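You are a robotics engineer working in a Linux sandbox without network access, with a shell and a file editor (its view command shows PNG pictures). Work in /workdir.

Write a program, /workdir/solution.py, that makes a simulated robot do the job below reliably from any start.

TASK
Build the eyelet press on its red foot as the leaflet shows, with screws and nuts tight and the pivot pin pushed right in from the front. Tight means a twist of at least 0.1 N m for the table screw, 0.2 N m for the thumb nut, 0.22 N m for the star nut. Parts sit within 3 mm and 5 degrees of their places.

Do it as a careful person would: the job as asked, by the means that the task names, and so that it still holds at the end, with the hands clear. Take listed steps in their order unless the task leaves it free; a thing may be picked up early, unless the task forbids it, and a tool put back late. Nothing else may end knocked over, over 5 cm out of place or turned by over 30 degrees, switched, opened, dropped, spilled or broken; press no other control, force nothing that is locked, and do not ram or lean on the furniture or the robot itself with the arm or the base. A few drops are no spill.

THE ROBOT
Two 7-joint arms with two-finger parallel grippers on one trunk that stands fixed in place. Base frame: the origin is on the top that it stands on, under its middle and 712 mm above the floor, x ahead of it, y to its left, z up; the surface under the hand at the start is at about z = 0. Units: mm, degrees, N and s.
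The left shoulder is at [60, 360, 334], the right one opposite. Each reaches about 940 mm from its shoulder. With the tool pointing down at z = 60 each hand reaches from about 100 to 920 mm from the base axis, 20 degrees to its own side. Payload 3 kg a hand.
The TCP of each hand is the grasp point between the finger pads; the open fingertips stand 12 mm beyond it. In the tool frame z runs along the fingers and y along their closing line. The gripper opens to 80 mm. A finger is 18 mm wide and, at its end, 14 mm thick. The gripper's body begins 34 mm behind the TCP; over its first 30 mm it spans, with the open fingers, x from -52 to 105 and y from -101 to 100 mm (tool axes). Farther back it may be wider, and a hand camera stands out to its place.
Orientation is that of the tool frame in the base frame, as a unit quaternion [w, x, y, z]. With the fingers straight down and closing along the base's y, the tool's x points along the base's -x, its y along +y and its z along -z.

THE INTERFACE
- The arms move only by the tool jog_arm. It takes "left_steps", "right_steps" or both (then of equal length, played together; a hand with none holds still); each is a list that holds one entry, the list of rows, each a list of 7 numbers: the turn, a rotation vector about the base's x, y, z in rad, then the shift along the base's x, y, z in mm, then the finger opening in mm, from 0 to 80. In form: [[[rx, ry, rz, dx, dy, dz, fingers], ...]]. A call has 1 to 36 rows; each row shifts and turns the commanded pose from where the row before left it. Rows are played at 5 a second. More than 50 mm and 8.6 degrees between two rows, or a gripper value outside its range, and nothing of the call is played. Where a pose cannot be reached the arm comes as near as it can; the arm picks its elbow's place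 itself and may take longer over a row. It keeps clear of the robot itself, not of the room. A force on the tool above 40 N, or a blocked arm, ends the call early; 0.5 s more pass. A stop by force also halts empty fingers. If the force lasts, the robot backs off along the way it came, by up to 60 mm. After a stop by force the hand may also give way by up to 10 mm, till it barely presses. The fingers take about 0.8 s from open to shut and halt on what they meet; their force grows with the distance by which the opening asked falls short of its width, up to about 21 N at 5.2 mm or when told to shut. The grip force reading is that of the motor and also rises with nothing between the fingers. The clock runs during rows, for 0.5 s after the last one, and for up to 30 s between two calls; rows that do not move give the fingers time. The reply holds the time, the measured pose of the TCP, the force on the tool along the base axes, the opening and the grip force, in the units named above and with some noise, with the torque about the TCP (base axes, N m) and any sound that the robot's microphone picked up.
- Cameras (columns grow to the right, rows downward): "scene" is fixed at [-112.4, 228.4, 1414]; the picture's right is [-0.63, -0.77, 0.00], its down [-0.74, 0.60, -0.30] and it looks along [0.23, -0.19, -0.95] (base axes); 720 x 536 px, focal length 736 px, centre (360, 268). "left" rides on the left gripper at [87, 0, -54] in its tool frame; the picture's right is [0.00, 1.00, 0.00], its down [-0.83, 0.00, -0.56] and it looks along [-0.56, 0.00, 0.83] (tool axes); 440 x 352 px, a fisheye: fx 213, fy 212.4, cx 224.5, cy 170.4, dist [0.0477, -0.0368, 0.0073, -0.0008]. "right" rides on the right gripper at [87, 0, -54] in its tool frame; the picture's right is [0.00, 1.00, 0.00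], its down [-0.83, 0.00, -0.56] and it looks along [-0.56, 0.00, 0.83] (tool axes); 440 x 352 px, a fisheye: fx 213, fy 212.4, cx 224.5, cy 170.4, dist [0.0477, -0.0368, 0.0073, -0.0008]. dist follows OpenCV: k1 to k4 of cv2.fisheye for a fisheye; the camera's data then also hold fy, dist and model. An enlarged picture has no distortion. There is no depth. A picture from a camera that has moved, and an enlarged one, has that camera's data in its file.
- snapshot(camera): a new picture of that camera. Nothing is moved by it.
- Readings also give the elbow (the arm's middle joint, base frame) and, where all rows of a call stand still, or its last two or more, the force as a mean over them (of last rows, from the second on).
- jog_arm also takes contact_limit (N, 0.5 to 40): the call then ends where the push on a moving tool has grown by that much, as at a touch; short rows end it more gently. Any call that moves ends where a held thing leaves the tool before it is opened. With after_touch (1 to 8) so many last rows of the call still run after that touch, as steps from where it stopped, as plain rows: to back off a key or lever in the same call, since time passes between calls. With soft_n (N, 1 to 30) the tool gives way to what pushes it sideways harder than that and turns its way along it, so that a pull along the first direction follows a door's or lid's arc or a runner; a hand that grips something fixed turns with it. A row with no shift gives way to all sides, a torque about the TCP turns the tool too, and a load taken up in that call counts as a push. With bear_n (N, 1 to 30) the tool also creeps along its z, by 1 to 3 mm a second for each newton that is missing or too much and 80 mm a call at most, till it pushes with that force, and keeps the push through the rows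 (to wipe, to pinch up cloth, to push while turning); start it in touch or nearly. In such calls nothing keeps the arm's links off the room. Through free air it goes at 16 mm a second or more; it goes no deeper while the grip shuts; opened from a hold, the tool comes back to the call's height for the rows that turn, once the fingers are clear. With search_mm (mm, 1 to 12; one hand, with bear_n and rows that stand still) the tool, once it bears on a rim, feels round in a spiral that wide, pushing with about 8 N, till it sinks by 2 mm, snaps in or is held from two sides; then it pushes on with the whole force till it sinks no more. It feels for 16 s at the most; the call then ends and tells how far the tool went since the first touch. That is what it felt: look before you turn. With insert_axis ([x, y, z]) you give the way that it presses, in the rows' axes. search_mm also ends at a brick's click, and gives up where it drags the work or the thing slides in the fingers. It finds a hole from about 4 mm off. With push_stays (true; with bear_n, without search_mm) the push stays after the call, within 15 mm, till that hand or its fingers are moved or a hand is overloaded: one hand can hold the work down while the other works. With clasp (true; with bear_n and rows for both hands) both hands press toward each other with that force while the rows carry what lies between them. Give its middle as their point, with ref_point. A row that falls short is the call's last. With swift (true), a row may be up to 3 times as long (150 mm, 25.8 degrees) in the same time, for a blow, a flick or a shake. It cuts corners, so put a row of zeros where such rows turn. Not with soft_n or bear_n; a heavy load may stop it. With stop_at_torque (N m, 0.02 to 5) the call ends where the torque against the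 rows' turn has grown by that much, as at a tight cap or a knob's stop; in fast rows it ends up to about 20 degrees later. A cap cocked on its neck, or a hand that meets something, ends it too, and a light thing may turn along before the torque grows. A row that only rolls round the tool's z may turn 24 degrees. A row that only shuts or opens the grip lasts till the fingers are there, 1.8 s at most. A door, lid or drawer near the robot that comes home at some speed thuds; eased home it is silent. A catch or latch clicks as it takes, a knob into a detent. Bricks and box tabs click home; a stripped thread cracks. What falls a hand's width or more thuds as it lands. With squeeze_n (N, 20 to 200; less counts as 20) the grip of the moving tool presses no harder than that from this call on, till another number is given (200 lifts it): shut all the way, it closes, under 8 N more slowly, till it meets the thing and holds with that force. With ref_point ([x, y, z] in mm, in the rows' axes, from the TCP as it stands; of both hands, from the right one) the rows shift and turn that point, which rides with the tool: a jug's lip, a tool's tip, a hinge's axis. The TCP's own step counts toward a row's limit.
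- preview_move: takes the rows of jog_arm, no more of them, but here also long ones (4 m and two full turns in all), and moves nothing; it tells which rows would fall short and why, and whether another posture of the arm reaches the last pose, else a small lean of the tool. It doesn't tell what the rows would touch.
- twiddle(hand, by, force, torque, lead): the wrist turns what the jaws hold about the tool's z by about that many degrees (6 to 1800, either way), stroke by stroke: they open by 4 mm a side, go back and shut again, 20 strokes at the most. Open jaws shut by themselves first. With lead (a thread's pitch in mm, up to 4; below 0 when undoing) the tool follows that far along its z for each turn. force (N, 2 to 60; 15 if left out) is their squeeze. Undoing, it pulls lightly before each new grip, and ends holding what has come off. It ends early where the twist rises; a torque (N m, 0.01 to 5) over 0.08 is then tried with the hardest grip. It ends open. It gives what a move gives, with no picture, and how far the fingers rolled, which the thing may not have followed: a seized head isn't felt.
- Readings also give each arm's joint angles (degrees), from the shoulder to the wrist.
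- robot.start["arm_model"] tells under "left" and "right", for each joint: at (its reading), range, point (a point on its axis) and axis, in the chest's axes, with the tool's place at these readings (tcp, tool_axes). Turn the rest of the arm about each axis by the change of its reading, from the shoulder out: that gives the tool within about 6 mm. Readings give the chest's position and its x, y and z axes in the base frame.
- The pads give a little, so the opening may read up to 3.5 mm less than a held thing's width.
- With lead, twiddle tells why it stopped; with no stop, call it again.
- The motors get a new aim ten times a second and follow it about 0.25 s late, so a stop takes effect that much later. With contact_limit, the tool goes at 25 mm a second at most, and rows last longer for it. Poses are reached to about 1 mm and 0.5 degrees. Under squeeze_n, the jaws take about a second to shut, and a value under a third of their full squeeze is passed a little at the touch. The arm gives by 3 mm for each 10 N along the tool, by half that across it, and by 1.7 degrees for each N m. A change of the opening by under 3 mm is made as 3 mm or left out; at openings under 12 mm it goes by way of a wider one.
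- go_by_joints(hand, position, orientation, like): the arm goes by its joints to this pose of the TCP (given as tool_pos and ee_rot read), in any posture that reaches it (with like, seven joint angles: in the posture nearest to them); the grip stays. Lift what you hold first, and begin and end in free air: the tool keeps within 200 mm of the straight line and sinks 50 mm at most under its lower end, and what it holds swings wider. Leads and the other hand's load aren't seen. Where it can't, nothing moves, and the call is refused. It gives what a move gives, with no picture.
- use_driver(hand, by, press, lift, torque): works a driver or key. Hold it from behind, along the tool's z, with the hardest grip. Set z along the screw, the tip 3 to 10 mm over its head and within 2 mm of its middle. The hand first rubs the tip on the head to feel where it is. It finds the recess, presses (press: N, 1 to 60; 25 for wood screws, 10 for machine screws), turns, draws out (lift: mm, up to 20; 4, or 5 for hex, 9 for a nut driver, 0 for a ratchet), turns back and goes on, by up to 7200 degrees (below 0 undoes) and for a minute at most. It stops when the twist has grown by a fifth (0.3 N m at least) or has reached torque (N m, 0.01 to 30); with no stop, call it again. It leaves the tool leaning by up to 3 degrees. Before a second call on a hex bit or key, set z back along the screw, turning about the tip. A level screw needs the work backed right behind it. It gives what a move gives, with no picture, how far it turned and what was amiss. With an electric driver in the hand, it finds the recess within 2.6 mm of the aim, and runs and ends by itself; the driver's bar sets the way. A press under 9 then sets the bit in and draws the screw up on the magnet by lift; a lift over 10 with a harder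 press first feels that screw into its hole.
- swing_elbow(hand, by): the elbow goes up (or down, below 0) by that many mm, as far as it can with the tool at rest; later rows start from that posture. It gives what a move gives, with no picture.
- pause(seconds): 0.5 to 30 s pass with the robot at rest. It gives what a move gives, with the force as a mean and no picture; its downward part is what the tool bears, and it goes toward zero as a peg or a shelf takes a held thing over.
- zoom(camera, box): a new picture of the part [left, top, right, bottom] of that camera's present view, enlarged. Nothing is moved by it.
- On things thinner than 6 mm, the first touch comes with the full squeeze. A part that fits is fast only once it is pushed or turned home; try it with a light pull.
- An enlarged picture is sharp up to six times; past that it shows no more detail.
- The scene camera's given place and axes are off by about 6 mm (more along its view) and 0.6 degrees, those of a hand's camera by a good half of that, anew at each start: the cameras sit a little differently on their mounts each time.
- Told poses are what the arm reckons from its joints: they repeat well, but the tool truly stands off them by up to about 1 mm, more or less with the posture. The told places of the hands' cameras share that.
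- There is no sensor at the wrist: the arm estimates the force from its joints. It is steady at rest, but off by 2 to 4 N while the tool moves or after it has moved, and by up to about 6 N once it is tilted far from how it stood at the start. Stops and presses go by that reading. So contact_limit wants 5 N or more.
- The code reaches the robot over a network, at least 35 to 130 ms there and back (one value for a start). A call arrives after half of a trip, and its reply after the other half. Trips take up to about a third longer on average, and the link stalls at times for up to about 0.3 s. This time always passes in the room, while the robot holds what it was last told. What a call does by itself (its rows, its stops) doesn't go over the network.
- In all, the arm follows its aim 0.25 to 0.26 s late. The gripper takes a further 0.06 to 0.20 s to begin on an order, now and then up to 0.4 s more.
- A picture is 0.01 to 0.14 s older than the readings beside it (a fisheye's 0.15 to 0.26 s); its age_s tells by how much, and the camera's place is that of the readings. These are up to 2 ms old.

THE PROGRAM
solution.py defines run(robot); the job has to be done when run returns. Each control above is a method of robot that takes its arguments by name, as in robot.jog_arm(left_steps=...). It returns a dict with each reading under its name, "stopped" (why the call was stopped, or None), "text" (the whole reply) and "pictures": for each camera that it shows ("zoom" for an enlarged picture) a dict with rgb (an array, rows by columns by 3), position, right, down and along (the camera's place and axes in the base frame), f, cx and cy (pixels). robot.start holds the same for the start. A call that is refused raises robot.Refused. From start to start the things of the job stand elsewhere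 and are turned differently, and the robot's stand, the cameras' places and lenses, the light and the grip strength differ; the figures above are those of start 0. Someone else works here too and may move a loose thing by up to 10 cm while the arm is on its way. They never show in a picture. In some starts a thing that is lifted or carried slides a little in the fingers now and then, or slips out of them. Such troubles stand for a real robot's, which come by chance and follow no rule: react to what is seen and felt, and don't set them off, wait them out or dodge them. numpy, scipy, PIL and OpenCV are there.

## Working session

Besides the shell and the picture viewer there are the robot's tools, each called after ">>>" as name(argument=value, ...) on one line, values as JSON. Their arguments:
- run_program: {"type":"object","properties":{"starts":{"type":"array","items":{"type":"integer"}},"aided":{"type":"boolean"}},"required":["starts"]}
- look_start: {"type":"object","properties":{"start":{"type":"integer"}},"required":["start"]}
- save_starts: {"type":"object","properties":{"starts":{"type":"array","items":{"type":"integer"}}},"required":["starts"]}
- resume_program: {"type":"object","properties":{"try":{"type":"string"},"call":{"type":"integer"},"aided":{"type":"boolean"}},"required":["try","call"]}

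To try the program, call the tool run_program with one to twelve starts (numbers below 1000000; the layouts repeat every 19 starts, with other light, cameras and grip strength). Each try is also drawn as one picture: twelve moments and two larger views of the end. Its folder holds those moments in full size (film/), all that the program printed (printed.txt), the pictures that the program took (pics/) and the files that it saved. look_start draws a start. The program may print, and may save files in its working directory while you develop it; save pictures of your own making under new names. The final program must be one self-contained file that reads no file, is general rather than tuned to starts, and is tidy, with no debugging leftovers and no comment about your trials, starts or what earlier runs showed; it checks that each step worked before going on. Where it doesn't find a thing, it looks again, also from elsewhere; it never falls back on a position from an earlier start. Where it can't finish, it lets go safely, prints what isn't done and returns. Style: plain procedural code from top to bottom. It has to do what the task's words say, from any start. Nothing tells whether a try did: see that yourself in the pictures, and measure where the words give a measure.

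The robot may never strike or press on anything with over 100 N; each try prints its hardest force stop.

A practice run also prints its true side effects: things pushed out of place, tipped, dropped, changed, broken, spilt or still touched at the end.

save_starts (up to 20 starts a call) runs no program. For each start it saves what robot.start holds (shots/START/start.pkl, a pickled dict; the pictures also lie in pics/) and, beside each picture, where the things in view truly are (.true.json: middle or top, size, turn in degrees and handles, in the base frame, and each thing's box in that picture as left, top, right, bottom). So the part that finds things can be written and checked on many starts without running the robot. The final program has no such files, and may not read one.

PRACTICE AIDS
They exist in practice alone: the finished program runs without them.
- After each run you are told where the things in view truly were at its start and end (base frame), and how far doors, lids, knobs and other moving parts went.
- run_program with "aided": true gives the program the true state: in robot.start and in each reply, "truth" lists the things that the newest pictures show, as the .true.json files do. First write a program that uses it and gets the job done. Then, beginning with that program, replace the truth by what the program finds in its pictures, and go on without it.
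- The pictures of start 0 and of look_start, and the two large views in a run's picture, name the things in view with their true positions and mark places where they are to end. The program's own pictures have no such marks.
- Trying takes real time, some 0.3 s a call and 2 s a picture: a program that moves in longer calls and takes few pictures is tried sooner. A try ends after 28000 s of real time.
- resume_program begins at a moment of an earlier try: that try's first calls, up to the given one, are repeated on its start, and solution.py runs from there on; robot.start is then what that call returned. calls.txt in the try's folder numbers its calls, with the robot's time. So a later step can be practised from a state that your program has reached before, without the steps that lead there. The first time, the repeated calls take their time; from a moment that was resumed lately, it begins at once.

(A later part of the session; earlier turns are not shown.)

```bash
cd /workdir && cat dev/grasp.py
```

```text
ANY_WAY, FOUR_WAYS, TWO_WAYS, CROSSWAYS = range(0, 360, 15), (0, 90, 180, 270), (0, 180), (90, 270)
# The turns about z that leave a thing the same.
SAME = dict(table=TWO_WAYS, tube=FOUR_WAYS, star=range(0, 360, 60),
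            **dict.fromkeys(('screw', 'anvil', 'thumb', 'spring', 'collar', 'ram'), ANY_WAY))
# Where a thing is gripped: x, height of the fingertips, yaws, width, drawback.
GRIPS = dict(table=[(0, 1.5, (0,), 54, 0), (18, 1.5, TWO_WAYS, 54, 9)], screw=[(0, 15, (0,), 11, 0), (0, 17, (0,), 11, 6)],
             anvil=[(0, 21.5, (0,), 20, 0)], thumb=[(0, 6.5, (0,), 25.8, 0)], tube=[(0, 46, (0,), 32, 0)],
             guide=[(0, 1.5, TWO_WAYS, 48, 0), (-8, 1.5, TWO_WAYS, 48, 1), (0, 1.5, CROSSWAYS, 36, 2), (8, 1.5, TWO_WAYS, 48, 4)],
             arm=[(50, 58, (180,), 25.4, 0), (50, 58, (0,), 25.4, 3), (100, 6, TWO_WAYS, 34, 14), (10, 6, TWO_WAYS, 34, 16)],
             spring=[(0, 10, (0,), 22.6, 0), (0, 15, (0,), 22.6, 3)], collar=[(0, 1.2, (0,), 32, 0)], ram=[(0, 80, (0,), 22, 0)],
             star=[(0, 6, (0,), 36, 0), (0, 6, (30,), 38, 3)], pin=[(-13, -10, (0,), 19, 0), (-13, -7.5, (0,), 19, 2)],
             lever=[(-60, -6, (0,), 11.8, 2), (-60, -6, (180,), 11.8, 0), (-36, -6, TWO_WAYS, 11.8, 4),
                    (-100, -6, TWO_WAYS, 17.6, 12), (-2, 1, TWO_WAYS, 11.8, 12)],
             driver=[(-42, -11, TWO_WAYS, 33, 0), (-17, -11, TWO_WAYS, 27, 3), (-65, -11, TWO_WAYS, 34, 6)])
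# Where a thing that has fallen over is pinched: point, closing direction, width.
PINCHES = dict(screw=[((0, 0, 2), LEFT, 5.9)], anvil=[((0, 0, 7), LEFT, 9.8)], spring=[((0, 0, 1), LEFT, 22.6)],
               tube=[((0, 0, 15), LEFT, 32)], ram=[((0, 0, 45), LEFT, 11.8), ((0, 0, 10), LEFT, 11.8)],
               thumb=[((0, 0, 4), LEFT, 25.8)], star=[((0, 0, 4), LEFT, 36), ((0, 0, 4), AHEAD, 38)],
               guide=[*[(point, LEFT, 48) for point in ((0, 0, 3), (16, 0, 4), (-16, 0, 4))],
                      *[((0, y, 4), AHEAD, 36) for y in (21, -21)]],
               lever=[((x, 0, 0), UP, width) for x, width in ((-90, 17.6), (-30, 14), (0, 24))],
               arm=[((x, 0, 10.8), UP, 21.6) for x in (82, 100)], pin=[((0, 22, 0), AHEAD, 8)])
BEFORE_CAMERA = (45, 0, -20)
# The hand's tilts and their drawbacks. At the flattest one the fingers only just reach the middle of a thing.
FLATTEST = 50
TILTS = {0: 0, 15: 4, -15: 5, 30: 8, -30: 10, 45: 14, -45: 18, 8: 20, -8: 20, FLATTEST: 20}


def usable(name, grips):
    """Those of the grips in which the open hand is clear of the thing; the best first."""
    return sorted((row for row in grips if box_gap(row[1], row[2] + PLAY, model_of(name)['skin']) > 1.5), key=first)


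def grips_of(name):
    """Rows of drawback, the tool's pose in the thing's frame, and width; the best first."""
    rows = []
    for x, tips, yaws, width, drawback in GRIPS[kind(name)]:
        for tilt, cost in TILTS.items():
            height = tips + 12 * np.cos(np.radians(tilt)) + 10 * abs(np.sin(np.radians(tilt)))
            poses = [frame((x, 0, height), yaw) @ frame((6 * (tilt == FLATTEST), 0, 0), 0, tilt) @ FLIP
                     for yaw in (TWO_WAYS if name == 'pin' else yaws)]
            rows += [(drawback + cost, frame(yaw=90 * (name == 'pin')) @ pose, width) for pose in poses]
    return usable(name, rows)


def upright(grip):
    return grip[2, 2] < -.995


def firm(grip):
    return grip[2, 2] < -np.cos(np.radians(FLATTEST - 2))


def fallen(pose):
    return pose[2, 2] < .9


def pinches_of(name, pose, spots):
    """Like grips_of, for a thing that lies in this pose and is pinched at one of these spots."""
    rows, floor = [], max(0, lowest(name, pose))
    for (point, closing, width), side, (tilt, cost) in product(spots, (1, -1), TILTS.items()):
        grip, across = pose @ frame(point), side * pose[:3, :3] @ closing
        if abs(across[2]) < .4:
            down = unit(across * across[2] - UP)
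            grip[:3, :3] = np.c_[np.cross(across, down), across, down]
            grip = grip @ frame(tilt=tilt) @ frame((np.clip(tilt / 3, -5, 5), 0, -4))
            grip = raised(grip, max(0, floor + 1.2 - hand_heights(grip, width + PLAY)[0]))
            if carry(inv(grip) @ pose, point)[2] < 11.7:
                rows.append((cost, inv(pose) @ grip, width))
    return usable(name, rows)


def clutches_of(name, pose):
    """Pinches from any side. A thing may turn in them, so they only serve to get it into the open."""
    skin, middle, spots = points_of({name: pose}), ball_of(name, pose)[:3], list(PINCHES.get(kind(name), ()))
    for across in np.c_[disc(2, sides=18)[:9], np.zeros(9)]:
        extent = (skin - middle) @ across
        if np.ptp(extent) + PLAY < 80:
            spots.append((carry(inv(pose), middle + across * (extent.max() + extent.min()) / 2), across @ pose[:3, :3], np.ptp(extent)))
    return [(drawback + 12 + width / 6, grip, width) for drawback, grip, width in pinches_of(name, pose, spots)]


def equals(name, pose):
    """Rows of a cost and a pose in which the thing is as good as in this one."""
    return [(0, pose @ frame(yaw=yaw)) for yaw in SAME.get(kind(name), (0,))]


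def takeable(name, pose, width):
    """Like equals, with the poses into which the closing fingers would rock the lever."""
    rolls = (6, -6, 12, -12) if name == 'lever' and width < 15 else ()
    return equals(name, pose) + [(0, pose @ frame(roll=roll)) for roll in rolls]


def scenes_for(hand, things):
    """For each posture in which the other arm may wait: a cost, that posture, and the surroundings; the best first."""
    around, waits = surroundings(things, np.zeros((0, 4))), rests(OTHER[hand])
    there = np.abs(waits - read(OTHER[hand], 'joint angles')).max(1) < 10
    costs = np.where(there, 0, 8 if hand in state['held'] else 2 * (there.any() | (np.arange(len(waits)) > 0)))
    arms = [robot_balls(OTHER[hand], wait, hand_balls(80), ARM_MARGIN) for wait in waits]
    return [(costs[index], waits[index], dict(around, others=np.r_[around['others'], arms[index]])) for index in np.argsort(costs)]


def tightness(poses, opening, solids, spare):
    """The cost of how near the hand comes to things, and to the columns, in these poses."""
    gap = spare + min(hand_gap(pose, opening, solids) for pose in poses)
    if gap < 2:
        return np.inf
    near = [pose for pose in poses if ball_gaps(np.r_[pose[:3, 3], 0][None], BERTHS) < 170]
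    return (max(0, 11 - gap) / 3) ** 2 + 1.5 * (15 - min([15] + [hand_gap(raised(pose, 100), opening, BERTHS + [0, 0, 100, 0]) for pose in near]))


def ways_out(bend):
    """Rows of a cost, a sidestep and a direction in which the hand may leave from just above a grip; the best first."""
    slants = [-bend[:3, 2], *[unit(np.r_[side, height]) for height in (1.5, .4) for side in disc(2, sides=8)]]
    return [(0, LEVEL, UP), *[(3, LEVEL, slant) for slant in slants], *[(10, frame((*side, 0)), UP) for side in disc(100, sides=8)]]


def way_out(bend, sidestep, direction, opening, load, solids, around):
    """The cost of a way out, and the pose at its end, from which the arm can travel."""
    poses = np.array([frame(direction * way) @ sidestep @ bend for way in range(0, 300, 20)])
    balls = carry_balls(poses, np.r_[hand_balls(opening), load])
    free = np.minimum(room_gaps(balls, dict(around, floor=100.)), ball_gaps(balls, around['others']) - 20)
    last = np.minimum(free, 24).argmax()
    if free[last] < 16 or last > 0 and room_gaps(balls[int(sidestep is LEVEL):last + 1, -len(load):], around).min() < -3:
        return np.inf, None
    return tightness([(bend + poses[0]) / 2, *poses[:last + 1]], opening, solids, 0) + last / 10, poses[last]


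def reach(hand, name, places, grip, width, scenes, moves=(LEVEL,), rise=25., limit=np.inf, spare=0.):
    """The cheapest way to have the gripped thing at one of the places, moved from it by each of the moves."""
    around, best, options, opening = scenes[0][2], dict(cost=limit), [], width + PLAY
    solids = np.r_[np.c_[around['points'], np.zeros(len(around['points']))], STAND]
    solids = solids[np.linalg.norm((solids[:, :3] - places[0][1][:3, 3])[:, :2], axis=1) < 420]
    load = load_balls(name, inv(grip))
    for cost, place in places:
        poses = [place @ move @ grip for move in moves]
        if poses[0][2, 2] < -.55 and abs(poses[0][2, 1]) < .42 and len(inverse(hand, poses[0])):
            blind = np.linalg.norm(solids[:, :3] - carry(poses[0], BEFORE_CAMERA), axis=1).min(initial=99) < 18
            cost += 57 * abs(poses[0][2, 1]) + 3 * blind
            way = [*poses, *[raised(poses[0], height) for height in np.arange(rise, 5, -15)]]
            cost += tightness([raised(pose, spare / 2) for pose in way], opening, solids, spare)
            cost += 10 * sum(alike(poses[0], pose, 15, angle) for side, pose in state['failed'] if side == hand for angle in (25, 181))
            options.append((cost, place, poses))
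    for cost, place, poses in sorted(options, key=first):
        for more, wait, around in scenes:
            if cost + more + .5 > best['cost']:
                break
            least, bend = posture_for(hand, poses, around)[0], raised(poses[0], rise)
            for detour, sidestep, direction in ways_out(bend):
                if cost + more + least + detour > best['cost']:
                    break
                squeeze, top = way_out(bend, sidestep, direction, opening, load, solids, around)
                total, corner = cost + more + detour + squeeze, sidestep @ bend
                if total + least < best['cost']:
                    effort, joints = posture_for(hand, [*np.linspace(top, corner, 3), *poses], around)
                    if total + effort < best['cost']:
                        best = dict(cost=total + effort, hand=hand, place=place, grip=grip, width=width, bend=bend, top=top,
                                    corners=[] if sidestep is LEVEL else [corner], joints=joints, wait=wait)
    return best if 'hand' in best else None


def lift_for(name, things):
    """How far a thing has to go straight up before it is free of what it stands in."""
    if name in SEATS and SEATS[name][0] in state['placed'] + ['foot']:
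        offset = (things[name] - seat_of(name))[:3, 3]
        if np.linalg.norm(offset[:2]) < 10:
            return max(25, SEATS[name][2] + 6 - offset[2])
    return dict(ram=40, tube=18).get(name, 25)


def second_grip(name, own, grips, setting):
    """The plan for the first of the grips that has a setting and that the other hand can take while this one holds on."""
    for drawback, grip, width in grips:
        options = [spin @ grip for _, spin in equals(name, LEVEL)]
        gaps = [(hands_gap(own, (option, width)), option) for option in options if option[:3, 2] @ own[0][:3, 2] < .55]
        gaps = [(min(gap, 6) + 2 * option[:3, 0] @ own[0][:3, 2], option) for gap, option in gaps if gap > 2.5]
        plan = gaps and setting(grip, width, drawback + 8)
        if plan:
            return dict(plan, then=(max(gaps, key=first)[1], width))
    return None


def plan_move(name, things, goals, moves=(LEVEL,), rise=25., suits=None, limit=90., anyhow=False):
    """The cheapest way to take the thing so that it can be set down at one of the goals, or None.

    A thing that has fallen over may be passed to the other hand on the way.
    """
    scenes, best = {hand: scenes_for(hand, without(things, name)) for hand in HANDS}, None
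    usual = clutches_of(name, things[name]) if anyhow else [row for row in grips_of(name) if not suits or suits(row[1])]
    pinches = pinches_of(name, things[name], PINCHES.get(kind(name), ())) if fallen(things[name]) and not anyhow else []
    for (drawback, grip, width), hand in product(pinches + usual, HANDS):
        places = [(0, things[name])] if anyhow else takeable(name, things[name], width)
        taking = drawback + 2 < limit and reach(hand, name, places, grip, width, scenes[hand],
                                                rise=lift_for(name, things), limit=limit - drawback)

        def setting(grip, width, extra, hand=OTHER[hand]):
            spent = drawback + taking['cost'] + extra
            plan = spent + 1 < limit and (not suits or suits(grip)) and (
                reach(hand, name, goals, grip, width, scenes[hand], moves, rise, limit - spent) if goals else dict(cost=0, place=None))
            return plan and dict(taking, total=spent + plan['cost'], goal=plan['place'], anyhow=anyhow)
        plan = taking and (setting(grip, width, 0, hand) or pinches and second_grip(name, (grip, width), usual, setting))
        if plan:
            best, limit = plan, plan['total']
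    return best


def roominess(outlines, things):
    """For outlines on the top, from 70 down: how much room there is round each, and how well both hands reach it."""
    def away(points):
        return cKDTree(np.asarray(points)[:, :2]).query(outlines)[0].min(1)
    points = thinned(points_of(things), 8)
    ranges = np.array([away([SHOULDER[hand]]) for hand in HANDS])
    wants = [(away(points[points[:, 2] > 70]) - 110) * .5, (away(points_of({'foot': things['foot']})) - 80) * .5,
             (away([[0, 0]]) - 160) * .4, (ranges.min(0) - 280) * .4, (600 - ranges.max(0)) * .1]
    return np.minimum(away(points), 70) + np.minimum(wants, 0).sum(0)


def free_places(name, things, as_it_lay=False):
    """Rows of a cost and a pose on the top with room round it, for the thing upright or as it lay."""
    others, last, rows = without(things, name), things[name] if name in things else state['trail'][name][0], []
    spots = np.array([[x, y] for x in range(140, 520, 20) for y in range(-420, 421, 20)], float)
    resting = grounded(name, last) if as_it_lay else UPRIGHT[kind(name)][0][0]
    for yaw in range(0, 360, 45):
        outline = thinned(carry(frame(yaw=yaw) @ resting, model_of(name)['skin']) * [1, 1, 0], 15)
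        room = roominess(spots[:, None] + outline[:, :2], others)
        for _ in range(4):
            best = spots[room.argmax()]
            rows.append(((70 - room.max()) / 6, frame((*best, 0), yaw) @ resting))
            room[np.linalg.norm(spots - best, axis=1) < 90] = -np.inf
    return rows
```

```bash
cd /workdir && cat dev/handle.py
```

```text
BACKED_OFF = frame((0, 0, -90))


def confirm(name, views, spread=(3, .2, .01, 2)):
    """Sets a thing's pose by the views if they bear it out. Gives None if it isn't in sight."""
    if not views:
        return None
    pose, score, sight = settle(name, state['things'][name], views, spread)
    if score > .25 and sight > .1:
        state['things'][name] = pose
        return True
    return False if sight > .3 else None


def seen_shift(hand, base, point):
    """How the hand's camera sees a standing thing shifted from its noted pose, near a point on it."""
    pose = state['things'][base]
    return settle(base, pose, pictures(hand, point, 50) + regard(hand, base, pose), (1, .1, .01, .3))[0] @ inv(pose)


def go_to_top(plan):
    hand, other = plan['hand'], OTHER[plan['hand']]
    state['tried'] = hand, plan['place'] @ plan['grip']
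    if np.abs(plan['wait'] - read(other, 'joint angles')).max() > 10:
        try:
            travel(other, plan['wait'])
        except Trouble:
            park(hand)
            travel(other, plan['wait'])
    travel(hand, plan['joints'])
    state['plans'][hand] = plan
    careful(hand, plan['top'], 2)


def careful(hand, target, rest=0, limit=10):
    """Moves the tool along a straight line on which it should meet nothing."""
    for _ in range(2):
        stopped = glide(hand, target, 5, rest, contact_limit=limit)
        if stopped:
            raise Blocked(f'the {hand} hand was stopped: {stopped}')
        if alike(tool(hand), target, 4, 3):
            return
    raise Blocked(f'the {hand} hand fell short')


def go_in(plan, bend):
    for pose in [*plan['corners'], bend]:
        careful(plan['hand'], pose, 2)


def go_out(plan):
    for pose in [*plan['corners'], plan['top']]:
        careful(plan['hand'], pose, 2, 15)


def advance(hand, way, distance, limit=7, step=2):
    """Moves the tool along a direction till it touches, by that distance at the most."""
    count = int(np.ceil(max(distance, 1) / step))
    return jog(hand, [[0, 0, 0, *way * distance / count]] * count + [STILL], contact_limit=limit)


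def holder(name):
    return next((hand for hand, (held, _) in state['held'].items() if held == name), None)


def fit_hold(hand, views, spread):
    """How the thing sits in the fingers, as the views show it, and the score. The spread's z is the way down."""
    name, hold = state['held'][hand]
    pose = tool(hand)
    plumb = pose @ frame(tilt=np.degrees(np.arctan2(-pose[2, 0], -pose[2, 2])))
    seen, score, sight = settle(name, pose @ hold, views, spread, about=plumb)
    return inv(pose) @ seen, score * (sight > .15)


def see_hold(hand, views, spread=(1, .4, .1, .3, .5, .5)):
    state['held'][hand] = state['held'][hand][0], fit_hold(hand, views, spread)[0]


def slipped_out(hand):
    return hand in state['held'] and abs(read(hand, 'width') - state['width'][hand]) > 5


def check_hold(hand, more=()):
    """Makes sure that the thing is still held, and sees whether it has slid."""
    name, hold = state['held'][hand]
    if slipped_out(hand):
        raise Trouble(f'the {name} has left the fingers')
    views = regard(hand, name, tool(hand) @ hold) + list(more)
    slid, score = fit_hold(hand, views, (.7, .3, 6, .3, 2.5, .3))
    if not alike(slid, hold, 1.2, 2) and score > fit_hold(hand, views, (.5, .3, .2, .3, .5, .3))[1] + .06:
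        log('SLID', name, pp(slid @ inv(hold)))
        state['held'][hand] = name, slid
    return views


def meeting(name, grips):
    """A pose in the air at which both hands can have these grips on the thing, and their postures just before it."""
    around, (left, right), options = surroundings(state['things'], np.zeros((0, 4)), 100.), map(grips.get, HANDS), []
    across, squared = unit((right - left)[:3, 2]), np.eye(4)
    ahead = unit(np.cross(across, .01 * left[:3, 0] - (left + right)[:3, 2]))
    squared[:3, :3] = ahead, across, np.cross(ahead, across)
    for y, tilt, z, x, yaw, roll in product((0, -120, 120), (0, 40, -40, 90, -90), (330, 420, 250), (400, 330, 260), (0, 25, -25), (0, 20, -20)):
        pose = frame((x, y, z), yaw, 0, roll) @ frame(tilt=tilt) @ squared @ frame((left + right)[:3, 3] / -2)
        ways = {hand: pose @ grip @ np.array([BACKED_OFF, LEVEL]) for hand, grip in grips.items()}
        balls = {hand: np.concatenate(carry_balls(way, np.r_[hand_balls(60), [[0, 0, -200, 70]]])) for hand, way in ways.items()}
        every = np.concatenate([load_balls(name, pose), *balls.values()])
        if min(room_gaps(every, around), ball_gaps(every, STAND)) > 30:
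            costs, postures = zip(*[posture_for(hand, ways[hand], dict(around, others=np.r_[around['others'], balls[OTHER[hand]]]))
                                    for hand in HANDS])
            options.append((sum(costs), pose, dict(zip(HANDS, postures))))
            if min(map(first, options)) < len(options) / 6:
                break
    cost, pose, postures = min(options, key=first, default=(np.inf, None, None))
    if cost == np.inf:
        raise Trouble(f'no room to pass the {name} from hand to hand')
    log('meeting', cost, len(options), *postures.values())
    return pose, postures


def hand_over(giver, grip, width):
    """Passes the held thing to the other hand, which takes it with the given grip."""
    taker, name, own = OTHER[giver], state['held'][giver][0], inv(state['held'][giver][1])
    pose, postures = meeting(name, {giver: own, taker: grip})
    set_fingers(taker, width + PLAY)
    park(taker)
    for hand in (giver, taker):
        travel(hand, postures[hand])
    careful(giver, pose @ own, 2)
    see_hold(giver, check_hold(giver, regard(taker, name, pose)), (1.5, .5, 1.5, 1, 2, 1))
    target = tool(giver) @ state['held'][giver][1] @ grip
    try:
        careful(taker, target @ frame((0, 0, -40)))
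        line_up(taker, target @ frame((0, 0, -40)), .5)
        careful(taker, target, 2)
        set_fingers(taker, 0)
        if abs(read(taker, 'width') + 1 - width) > 5:
            raise Trouble(f'the second hand missed the {name}')
    except Trouble:
        set_fingers(taker, width + PLAY)
        careful(taker, target @ BACKED_OFF, 2)
        raise
    state['held'][taker], state['width'][taker] = (name, inv(grip)), float(read(taker, 'width'))
    del state['held'][giver]
    set_fingers(giver, state['width'][giver] + 1 + PLAY)
    careful(giver, tool(giver) @ BACKED_OFF, 2, 15)
    see_hold(taker, check_hold(taker, regard(giver, name, pose)), (1, .5, 1, 1, 2, 1))
    park(giver)


def come_over(name, plan):
    """Takes the hand to just above the thing, looking at it on the way; gives how far it is from where it was noted."""
    hand, before = plan['hand'], state['things'][name]
    go_to_top(plan)
    views = regard(hand, name, before)
    verdicts = [confirm(name, views)]
    if False not in verdicts:
        go_in(plan, state['things'][name] @ inv(before) @ plan['bend'])
        close = regard(hand, name, state['things'][name])
        verdicts.append(confirm(name, close))
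    if False in verdicts or True not in verdicts:
        doubt(name)
        raise Trouble(f'the {name} is not where it was')
    if name in LYING:
        confirm(name, views + close, (1.5, 2, 1, 1))
    shift = state['things'][name] @ inv(before)
    line_up(hand, shift @ plan['bend'], .6)
    return shift


def take(name, plan):
    """Picks the thing up and lifts it to where the arm can travel."""
    hand = plan['hand']
    set_fingers(hand, plan['width'] + PLAY)
    shift = come_over(name, plan)
    target = shift @ plan['place'] @ plan['grip']
    advance(hand, -UP, tool(hand)[2, 3] - target[2, 3])
    if not alike(tool(hand), target, 2.5, 2):
        doubt(name)
        raise Blocked(f'the fingers met something at the {name}')
    set_fingers(hand, 0)
    if read(hand, 'width') < 2.5 or abs(read(hand, 'width') + 1 - plan['width']) > 3.5 and not plan['anyhow']:
        set_fingers(hand, plan['width'] + PLAY)
        doubt(name)
        raise Blocked(f'the fingers missed the {name}')
    off = inv(tool(hand)) @ target
    state['held'][hand] = name, frame(off[:3, 3] * [1, 0, 1], tilt=np.degrees(off[0, 2])) @ inv(plan['grip'])
    state['width'][hand] = float(read(hand, 'width'))
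    state['homes'].setdefault(name, state['things'][name])
    forget(name)
    see_hold(hand, regard(hand, name, all_things()[name]))
    careful(hand, shift @ plan['bend'], limit=25)
    go_out(plan)
    if 'then' in plan:
        hand_over(hand, *plan['then'])


def bring(hand, goals, moves=(LEVEL,), rise=25.):
    """Carries the held thing to the given height over one of the goals; gives the plan."""
    name, hold = state['held'][hand]
    plan = reach(hand, name, goals, inv(hold), state['width'][hand], scenes_for(hand, state['things']), moves, rise, spare=2)
    if not plan:
        raise NoWay(f'no way to set the {name} down as it is held')
    go_to_top(plan)
    check_hold(hand)
    go_in(plan, plan['bend'] @ hold @ inv(state['held'][hand][1]))
    return plan


def let_go(hand):
    name, hold = state['held'].pop(hand)
    state['things'][name] = tool(hand) @ hold
    set_fingers(hand, min(80., state['width'][hand] + 1 + PLAY))


def withdraw(plan, name):
    """Takes the open hand away and gives its pictures of the thing from the way."""
    hand = plan['hand']
    careful(hand, raised(tool(hand), plan['bend'][2, 3] - tool(hand)[2, 3]), 2, 15)
    views = regard(hand, name, state['things'][name])
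    go_out(plan)
    return views + regard(hand, name, state['things'][name])


def set_down(hand, goals):
    """Stands the held thing on the top, at one of the goals."""
    plan, name = bring(hand, goals), state['held'][hand][0]
    advance(hand, -UP, (tool(hand) @ state['held'][hand][1] - plan['place'])[2, 3] + 3, 6)
    let_go(hand)
    state['things'][name][2, 3] = plan['place'][2, 3]
    if confirm(name, withdraw(plan, name)) is False:
        forget(name)
        raise Trouble(f'the {name} did not stay where it was put')


def in_holder(name):
    """Whether the part still sits in its own holder in the tray."""
    return name in TRAY_PLACES and name not in state['trail']


def plan_aside(name, things, limit, serves=bool):
    """A way to lift the thing to a free place that serves, or None. One that has been lost may also be moved just as it lies."""
    for anyhow in () if in_holder(name) else (False, True)[:1 + (name in state['trail'])]:
        goals = free_places(name, things, anyhow)
        for _ in range(5):
            plan = plan_move(name, things, goals, limit=limit, anyhow=anyhow)
            if not plan:
                break
            if serves({**things, name: plan['goal']}):
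                return plan
            goals = [row for row in goals if not any(alike(row[1], pose, 1, 1) for _, pose in equals(name, plan['goal']))] or goals
    return None


def put_aside(hand, wanted=()):
    """Sets the held thing down where it is wanted or else at any free place, upright if it can be."""
    name = state['held'][hand][0]
    set_down(hand, [*wanted, *[(cost + 30 + 15 * lying, place) for lying in (False, True)
                               for cost, place in free_places(name, state['things'], lying)]])


def set_aside(name, limit, serves=bool):
    """Gets the thing to where there is more room, if that can be done within the limit of cost."""
    plan = plan_aside(name, state['things'], limit, serves)
    if plan:
        take(name, plan)
        put_aside(holder(name), [(0, plan['goal'])])
        if plan['anyhow']:
            forget(name)
            search(name, [])
        if name not in state['things']:
            raise Trouble(f'the {name} has rolled away')
    return bool(plan)


def make_room(name, goals, limit, serves):
    """Sets aside a part that keeps the hands from this thing or from its goal, if there is one."""
    things = state['things']
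    own = cKDTree(np.concatenate([points_of({name: pose}) for _, pose in [(0, things[name]), *goals[:1]]]))
    near = {other: own.query(points_of({other: pose}))[0].min() for other, pose in without(things, name, *state['placed']).items()
            if other in SEATS and not in_holder(other)}
    for count in (1, 2):
        for one, *more in combinations(sorted((other for other in near if near[other] < 120), key=near.get)[:4], count):
            def freed(layout):
                return serves(without(layout, *more))
            if freed(without(things, one)) and set_aside(one, limit, freed):
                return True
    return False


def fetch(name, goals, moves=(LEVEL,), rise=25., suits=None):
    """Takes the thing so that it can be set down at one of the goals; gives the hand. Easy ways come first."""
    if name not in state['things']:
        raise Trouble(f'the {name} is not to be found')
    for limit in (36, 55, 90):
        def plan_for(things):
            return plan_move(name, things, goals, moves, rise, suits, limit)

        def any_plan_for(things):
            return plan_for(things) or plan_aside(name, things, limit, plan_for)
        for _ in range(4):
            plan = plan_for(state['things'])
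            if plan:
                take(name, plan)
                return holder(name)
            if not (set_aside(name, limit, plan_for) or limit > 36 and make_room(name, goals, limit, any_plan_for)):
                break
    doubt(name)
    raise Trouble(f'no way to take the {name}')
```

```bash
cd /workdir && cat dev/survey.py
```

```text
LOOSE = ['tray', 'driver', 'table', 'anvil', 'guide', 'thumb', 'tube', 'arm', 'spring', 'collar', 'star', 'lever']
TRAY_PLACES = dict(screw1=frame((-73.2, 52, 8)), screw2=frame((-30, 52, 8)), ram=frame((72.1, 52, 8)), pin=frame((69.75, -56, 20)))
CELLS = [np.array([x, y, 0.]) for x in (110, 330, 550) for y in range(-770, 700, 220)]
HIGH = 425.


def begin(robot):
    state.update(robot=robot, reading=dict(robot.start), lens={}, mount={}, whites={}, things={}, placed=[], homes={},
                 trail={}, held={}, width={}, opening=dict(left=80., right=80.), plans={}, tried=None, failed=[], doubted=[],
                 done=set(), surveys=0, chance=np.random.default_rng(0))
    for camera in (*HANDS, 'scene'):
        picture = ask('snapshot', camera=camera)['pictures'][camera]
        place = inv(tool(camera) if camera in HANDS else np.eye(4)) @ camera_pose(picture)
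        state['lens'][camera], state['mount'][camera], state['whites'][camera] = dict(picture, place=place), np.eye(4), []
    for hand in HANDS:
        glide(hand, raised(tool(hand), 520 - tool(hand)[2, 3]))


def visit(hand, pose, floor=100.):
    """Takes the tool to a pose in free air, if it can get there."""
    around = surroundings(state['things'], other_arm(hand), floor)
    joints = posture_for(hand, [pose], around, carried_balls(hand), read(hand, 'joint angles'))[1]
    if joints is None or clearance(hand, joints[None], around, carried_balls(hand))[0] < 15:
        return False
    travel(hand, joints, floor)
    jog(hand, [STILL] * 2)
    return True


def park(hand, floor=100.):
    options = rests(hand)
    if np.abs(options - read(hand, 'joint angles')).max(1).min() > 12:
        travel(hand, options[0], floor)


def overview(camera):
    """Pictures of the top from where the camera is: close ones for the parts and wide ones for the tall things."""
    eye = ((tool(camera) if camera in HANDS else np.eye(4)) @ state['lens'][camera]['place'])[:3, 3]
    close = [look(camera, cell, 185) for cell in CELLS if np.linalg.norm((cell - eye)[:2]) < .8 * eye[2]]
    wide = [look(camera, (480, y, 130), 400) for y in (-150, 300)]
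    return [view for view in close if view], [view for view in wide if view]


def survey():
    """Pictures of the whole top from high above, each time from other places."""
    floor = 100. if 'fan' in state['things'] and 'leaflet' in state['things'] else HIGH
    taken, (x, aside, tilt) = [], ((340, 0, 20), (250, -90, 12), (430, 90, 28))[state['surveys'] % 3]
    state['surveys'] += 1
    for hand in HANDS:
        park(hand, floor)
    taken.append(overview('scene'))
    for hand, places in (('left', (290, 20)), ('right', (-190, -480))):
        for y in places:
            if visit(hand, frame((x, y + aside, 520), 0, tilt) @ FLIP, floor):
                taken.append(overview(hand))
        park(hand, floor)
    return sum((close for close, _ in taken), []), sum((wide for _, wide in taken), [])


def calibrate(camera, views, loose):
    """Fits the camera's mount, and within the given looseness the foot's place, to pictures of the foot."""
    foot, mount, sightings = state['things']['foot'], state['mount'][camera], []
    for view in views:
        middle = dict(view, aim=carry(foot, (50, 0, 0)))
        guesses = suggest(middle, 36, [('foot', LEVEL, yaw_of(foot) + np.array([-2, 0, 2]))], 1.5)
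        if guesses:
            pose, score, _ = settle('foot', max(guesses, key=lambda guess: guess[0])[2], [view], (4, 6, .6, 3), (12, 8, 5, 3))
            if score > .3:
                sightings.append((screened(view, 'foot', pose, all_things()), inv(eye_of(view)) @ pose))
    if len(sightings) < .6 * len(views) or not sightings:
        return False
    views = [view for view, _ in sightings]
    spread = np.r_[6, 6, 8, .6, .6, .6, loose, loose, loose / 3]

    def placed(x):
        return [inv(view['told'] @ mount @ nudge(x[:6])) @ foot @ nudge([x[6], x[7], 0, 0, 0, x[8]]) for view in views]

    def misses(x):
        marks = [[0, -40, 20], [0, 40, 20], [117, 0, 20], [117, 0, 100]]
        return np.r_[np.ravel([carry(a, marks) - carry(b, marks) for a, (_, b) in zip(placed(x), sightings)]), x / spread]
    x = least_squares(misses, np.zeros(9), loss='soft_l1').x
    x += fit(MODELS['foot'], views, lambda more: placed(x + more), spread / 2, (8, 5, 4, 3, 2, 2))
    state['mount'][camera], state['things']['foot'] = mount @ nudge(x[:6]), foot @ nudge([x[6], x[7], 0, 0, 0, x[8]])
    return True


def calibrate_hand(hand):
    park(OTHER[hand])
    views, foot = [], state['things']['foot']
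    for turn, height in ((0, 170), (90, 250), (180, 170), (270, 250)):
        for more, higher in ((0, 0), (30, 0), (-30, 0), (0, 90), (45, 90), (-45, 90)):
            if visit(hand, foot @ frame((40, -10, height + higher), turn + more) @ FLIP):
                views += [look(hand, carry(foot, (x, 0, 20)), 75) for x in (0, 100)]
                break
    views = [view for view in views if view]
    if len(views) < 4 or not calibrate(hand, views, 8):
        raise Trouble(f'the {hand} camera could not be set by the foot')


def find_standing(names, views):
    """Finds things that stand the right way up; the tray brings the small parts that are kept in it."""
    things = state['things']
    missing = find(names, views, 120)
    for name in names:
        if name not in [*missing, *LYING]:
            things[name][2, 3] = 0 if name == 'tray' else level_at(things[name][:3, 3], without(things, name))
    if 'tray' in names and 'tray' in things:
        things.update({name: things['tray'] @ place for name, place in without(TRAY_PLACES, *state['homes']).items()})
    return missing


def take_stock(_):
    """Finds everything on the top and sets the cameras by the foot."""
    close, wide, missing, things = [], [], ['foot', 'leaflet', 'fan'], state['things']
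    for _ in range(3):
        if missing:
            more_close, more_wide = survey()
            close, wide = close + more_close, wide + more_wide
            missing = (find([name for name in missing if name == 'foot'], more_close, 120, slack=7)
                       + find([name for name in missing if name != 'foot'], wide, 330, step=6, slack=7))
    if missing:
        raise Trouble('not found: ' + ', '.join(missing))
    things['foot'][2, 3] = 0
    for hand in HANDS:
        calibrate_hand(hand)
    if not calibrate('scene', best_views(things['foot'], [view for view in close if view['camera'] == 'scene'], 'foot'), .01):
        close = [view for view in close if view['camera'] != 'scene']
    for name, yaws in (('leaflet', [0]), ('fan', range(-10, 11, 5))):
        guesses = [things[name] @ frame((-35, 0, 0), yaw) @ frame((35, 0, 0)) for yaw in yaws]
        fits = [settle(name, guess, wide, (10, .1, .01, 3), (8, 5, 3, 2), 1.5) for guess in guesses]
        things[name] = max(fits, key=lambda row: row[1])[0]
    missing = find_standing(LOOSE, close)
    for _ in range(2):
        missing = missing and find_standing(missing, survey()[0])
    state['first seen'] = dict(things)


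def close_views(name, pose, count=2, margin=15):
    """Pictures of a thing's place from several sides, taken by a free hand from as near as it gets."""
    views, middle = [], ball_of(name, pose)[:3]
    hands = sorted(set(HANDS) - set(state['held']), key=lambda hand: np.linalg.norm(SHOULDER[hand] - middle))
    offsets = [(0, 0, 140), (0, 0, 220), *[(*side, 160) for side in disc(200, sides=6)], *[(*side, 260) for side in disc(340, sides=8)]]
    for offset, hand, yaw in product(offsets, hands, (0, 120, 240, 60, 180, 300)):
        if len(views) < count:
            park(OTHER[hand])
            if visit(hand, frame(middle + offset, yaw) @ FLIP):
                views += regard(hand, name, pose, margin)
    return views


def ways_to_rest(name, level=0):
    """Rows of the name, a pose in which the thing may rest on this level, and the yaws in which it is looked for."""
    rows = UPRIGHT[kind(name)][:1]
    for tilt, roll in FALLEN.get(kind(name), ()):
        step = 360 if tilt == 180 and kind(name) in AXES else 4 if ball_of(name, LEVEL)[3] > 40 else 10
        rows.append((grounded(name, frame(tilt=tilt, roll=roll)), range(0, 360, step)))
    return [(name, raised(pose, level), yaws) for pose, yaws in rows]


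def levelled(name, pose):
    """The pose of a round thing, spun about its axis so that the fingers would close on it along a level line."""
    axis = AXES.get(kind(name))
    spins = [pose] if axis is None else [pose @ nudge([0, 0, 0, *angle * np.eye(3)[axis]]) for angle in range(360)]
    return max(spins, key=lambda spun: spun[2, 0 if axis == 2 else 2])


def examine(name, place, hints):
    """Searches round a place from near by, for the thing resting in any way or leaning. Gives rows of a score and a pose."""
    views, things, rows = close_views(name, place, 3, 40), all_things(), []
    middle = ball_of(name, place)[:3]
    poses = [pose for pose in [place, *hints] if np.linalg.norm((ball_of(name, pose)[:3] - middle)[:2]) < 50]
    levels = {level_at(middle + [*shift, 0], things) for shift in [(0, 0), *disc(30, sides=4), *disc(70, sides=8)]}
    if 'arm' in state['placed'] and max(levels) > 15:
        levels.add(seat_of('spring')[2, 3])
    for level in levels:
        poses += [raised(pose, level - lowest(name, pose)) for _, _, pose in candidates(ways_to_rest(name, level), views, 45, 1.5, 0, 6)
                  if level_at(ball_of(name, pose)[:3], things) < level + 1]
    for pose in poses if views else ():
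        for less, spread in ((0, (2, .3, .01, 3)), (.05, (4, 8, 10, 6))):
            seen, score, sight = settle(name, pose, views, spread, things=things)
            if lowest(name, seen) > min(8, lowest(name, pose)) - 1.5 and not overlap(name, seen, without(things, 'foot', *state['placed'])):
                rows.append((score * min(1, sight) - less, raised(seen, max(0, -lowest(name, seen)))))
    return rows


def hints_for(name):
    """Poses in which a lost thing may be: where it was last, in its seat, or standing or leaning in a hole of the tray."""
    hints = state['trail'].get(name, [])[:3]
    if name in SEATS and SEATS[name][0] in ['foot', *state['placed']]:
        hints += [raised(seat_of(name), height) for height in np.arange(0, SEATS[name][2] + 4, 7)]
    for other, place in TRAY_PLACES.items():
        if kind(other) == kind(name) and 'tray' in state['things']:
            leans = [frame((0, 0, 5), yaw, 25) for yaw in range(0, 360, 45) if kind(name) == 'screw']
            hints += [state['things']['tray'] @ place @ lean for lean in [LEVEL, *leans]]
    return hints


def search(name, views):
    """Finds a lost thing, however it lies: the views suggest places, and a hand looks at these from near by."""
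    hints = hints_for(name)
    likely = [(score - (np.linalg.norm((pose - hints[0])[:2, 3]) / 3000 if name in state['trail'] else 0), pose)
              for score, _, pose in candidates(ways_to_rest(name), views, 120, count=10)]
    places = [pose for score, pose in sorted(likely, key=first, reverse=True) if score > .1]
    rows, been = [(.27, None)], []
    for place in [*places[:2], *hints, *places[2:]]:
        middle = ball_of(name, place)[:2]
        if max(rows, key=first)[0] < .42 and len(been) < 7 and all(np.linalg.norm(middle - other) > 30 for other in been):
            been.append(middle)
            rows += [(score - .07 * min(2, sum(alike(pose, other, 8, 181) for other in state['doubted'])), pose)
                     for score, pose in examine(name, place, hints)]
    pose = max(rows, key=first)[1]
    if pose is not None:
        state['things'][name] = levelled(name, pose)


def forget(name):
    """Notes that a thing is no longer where it was."""
    state['trail'].setdefault(name, []).insert(0, state['things'].pop(name))


def doubt(name):
    """Notes that what was taken for this thing may be something else."""
    state['doubted'].append(state['things'][name])
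    forget(name)


def refresh():
    """Looks over the whole top again, and searches for the things that are not where they were noted."""
    views, things = survey()[0], state['things']
    for name in LOOSE:
        seen = name in things and name not in state['placed'] and best_views(things[name], views, name)
        if seen:
            _, score, sight = settle(name, things[name], seen, (1, .1, .01, 1), slack=1.5)
            if sight > .5 and score < .75 * SURE.get(name, .4):
                forget(name)
    if 'tray' not in things:
        find_standing(['tray'], views)
    for name in ['driver', *SEATS]:
        if name not in all_things():
            search(name, views)
```

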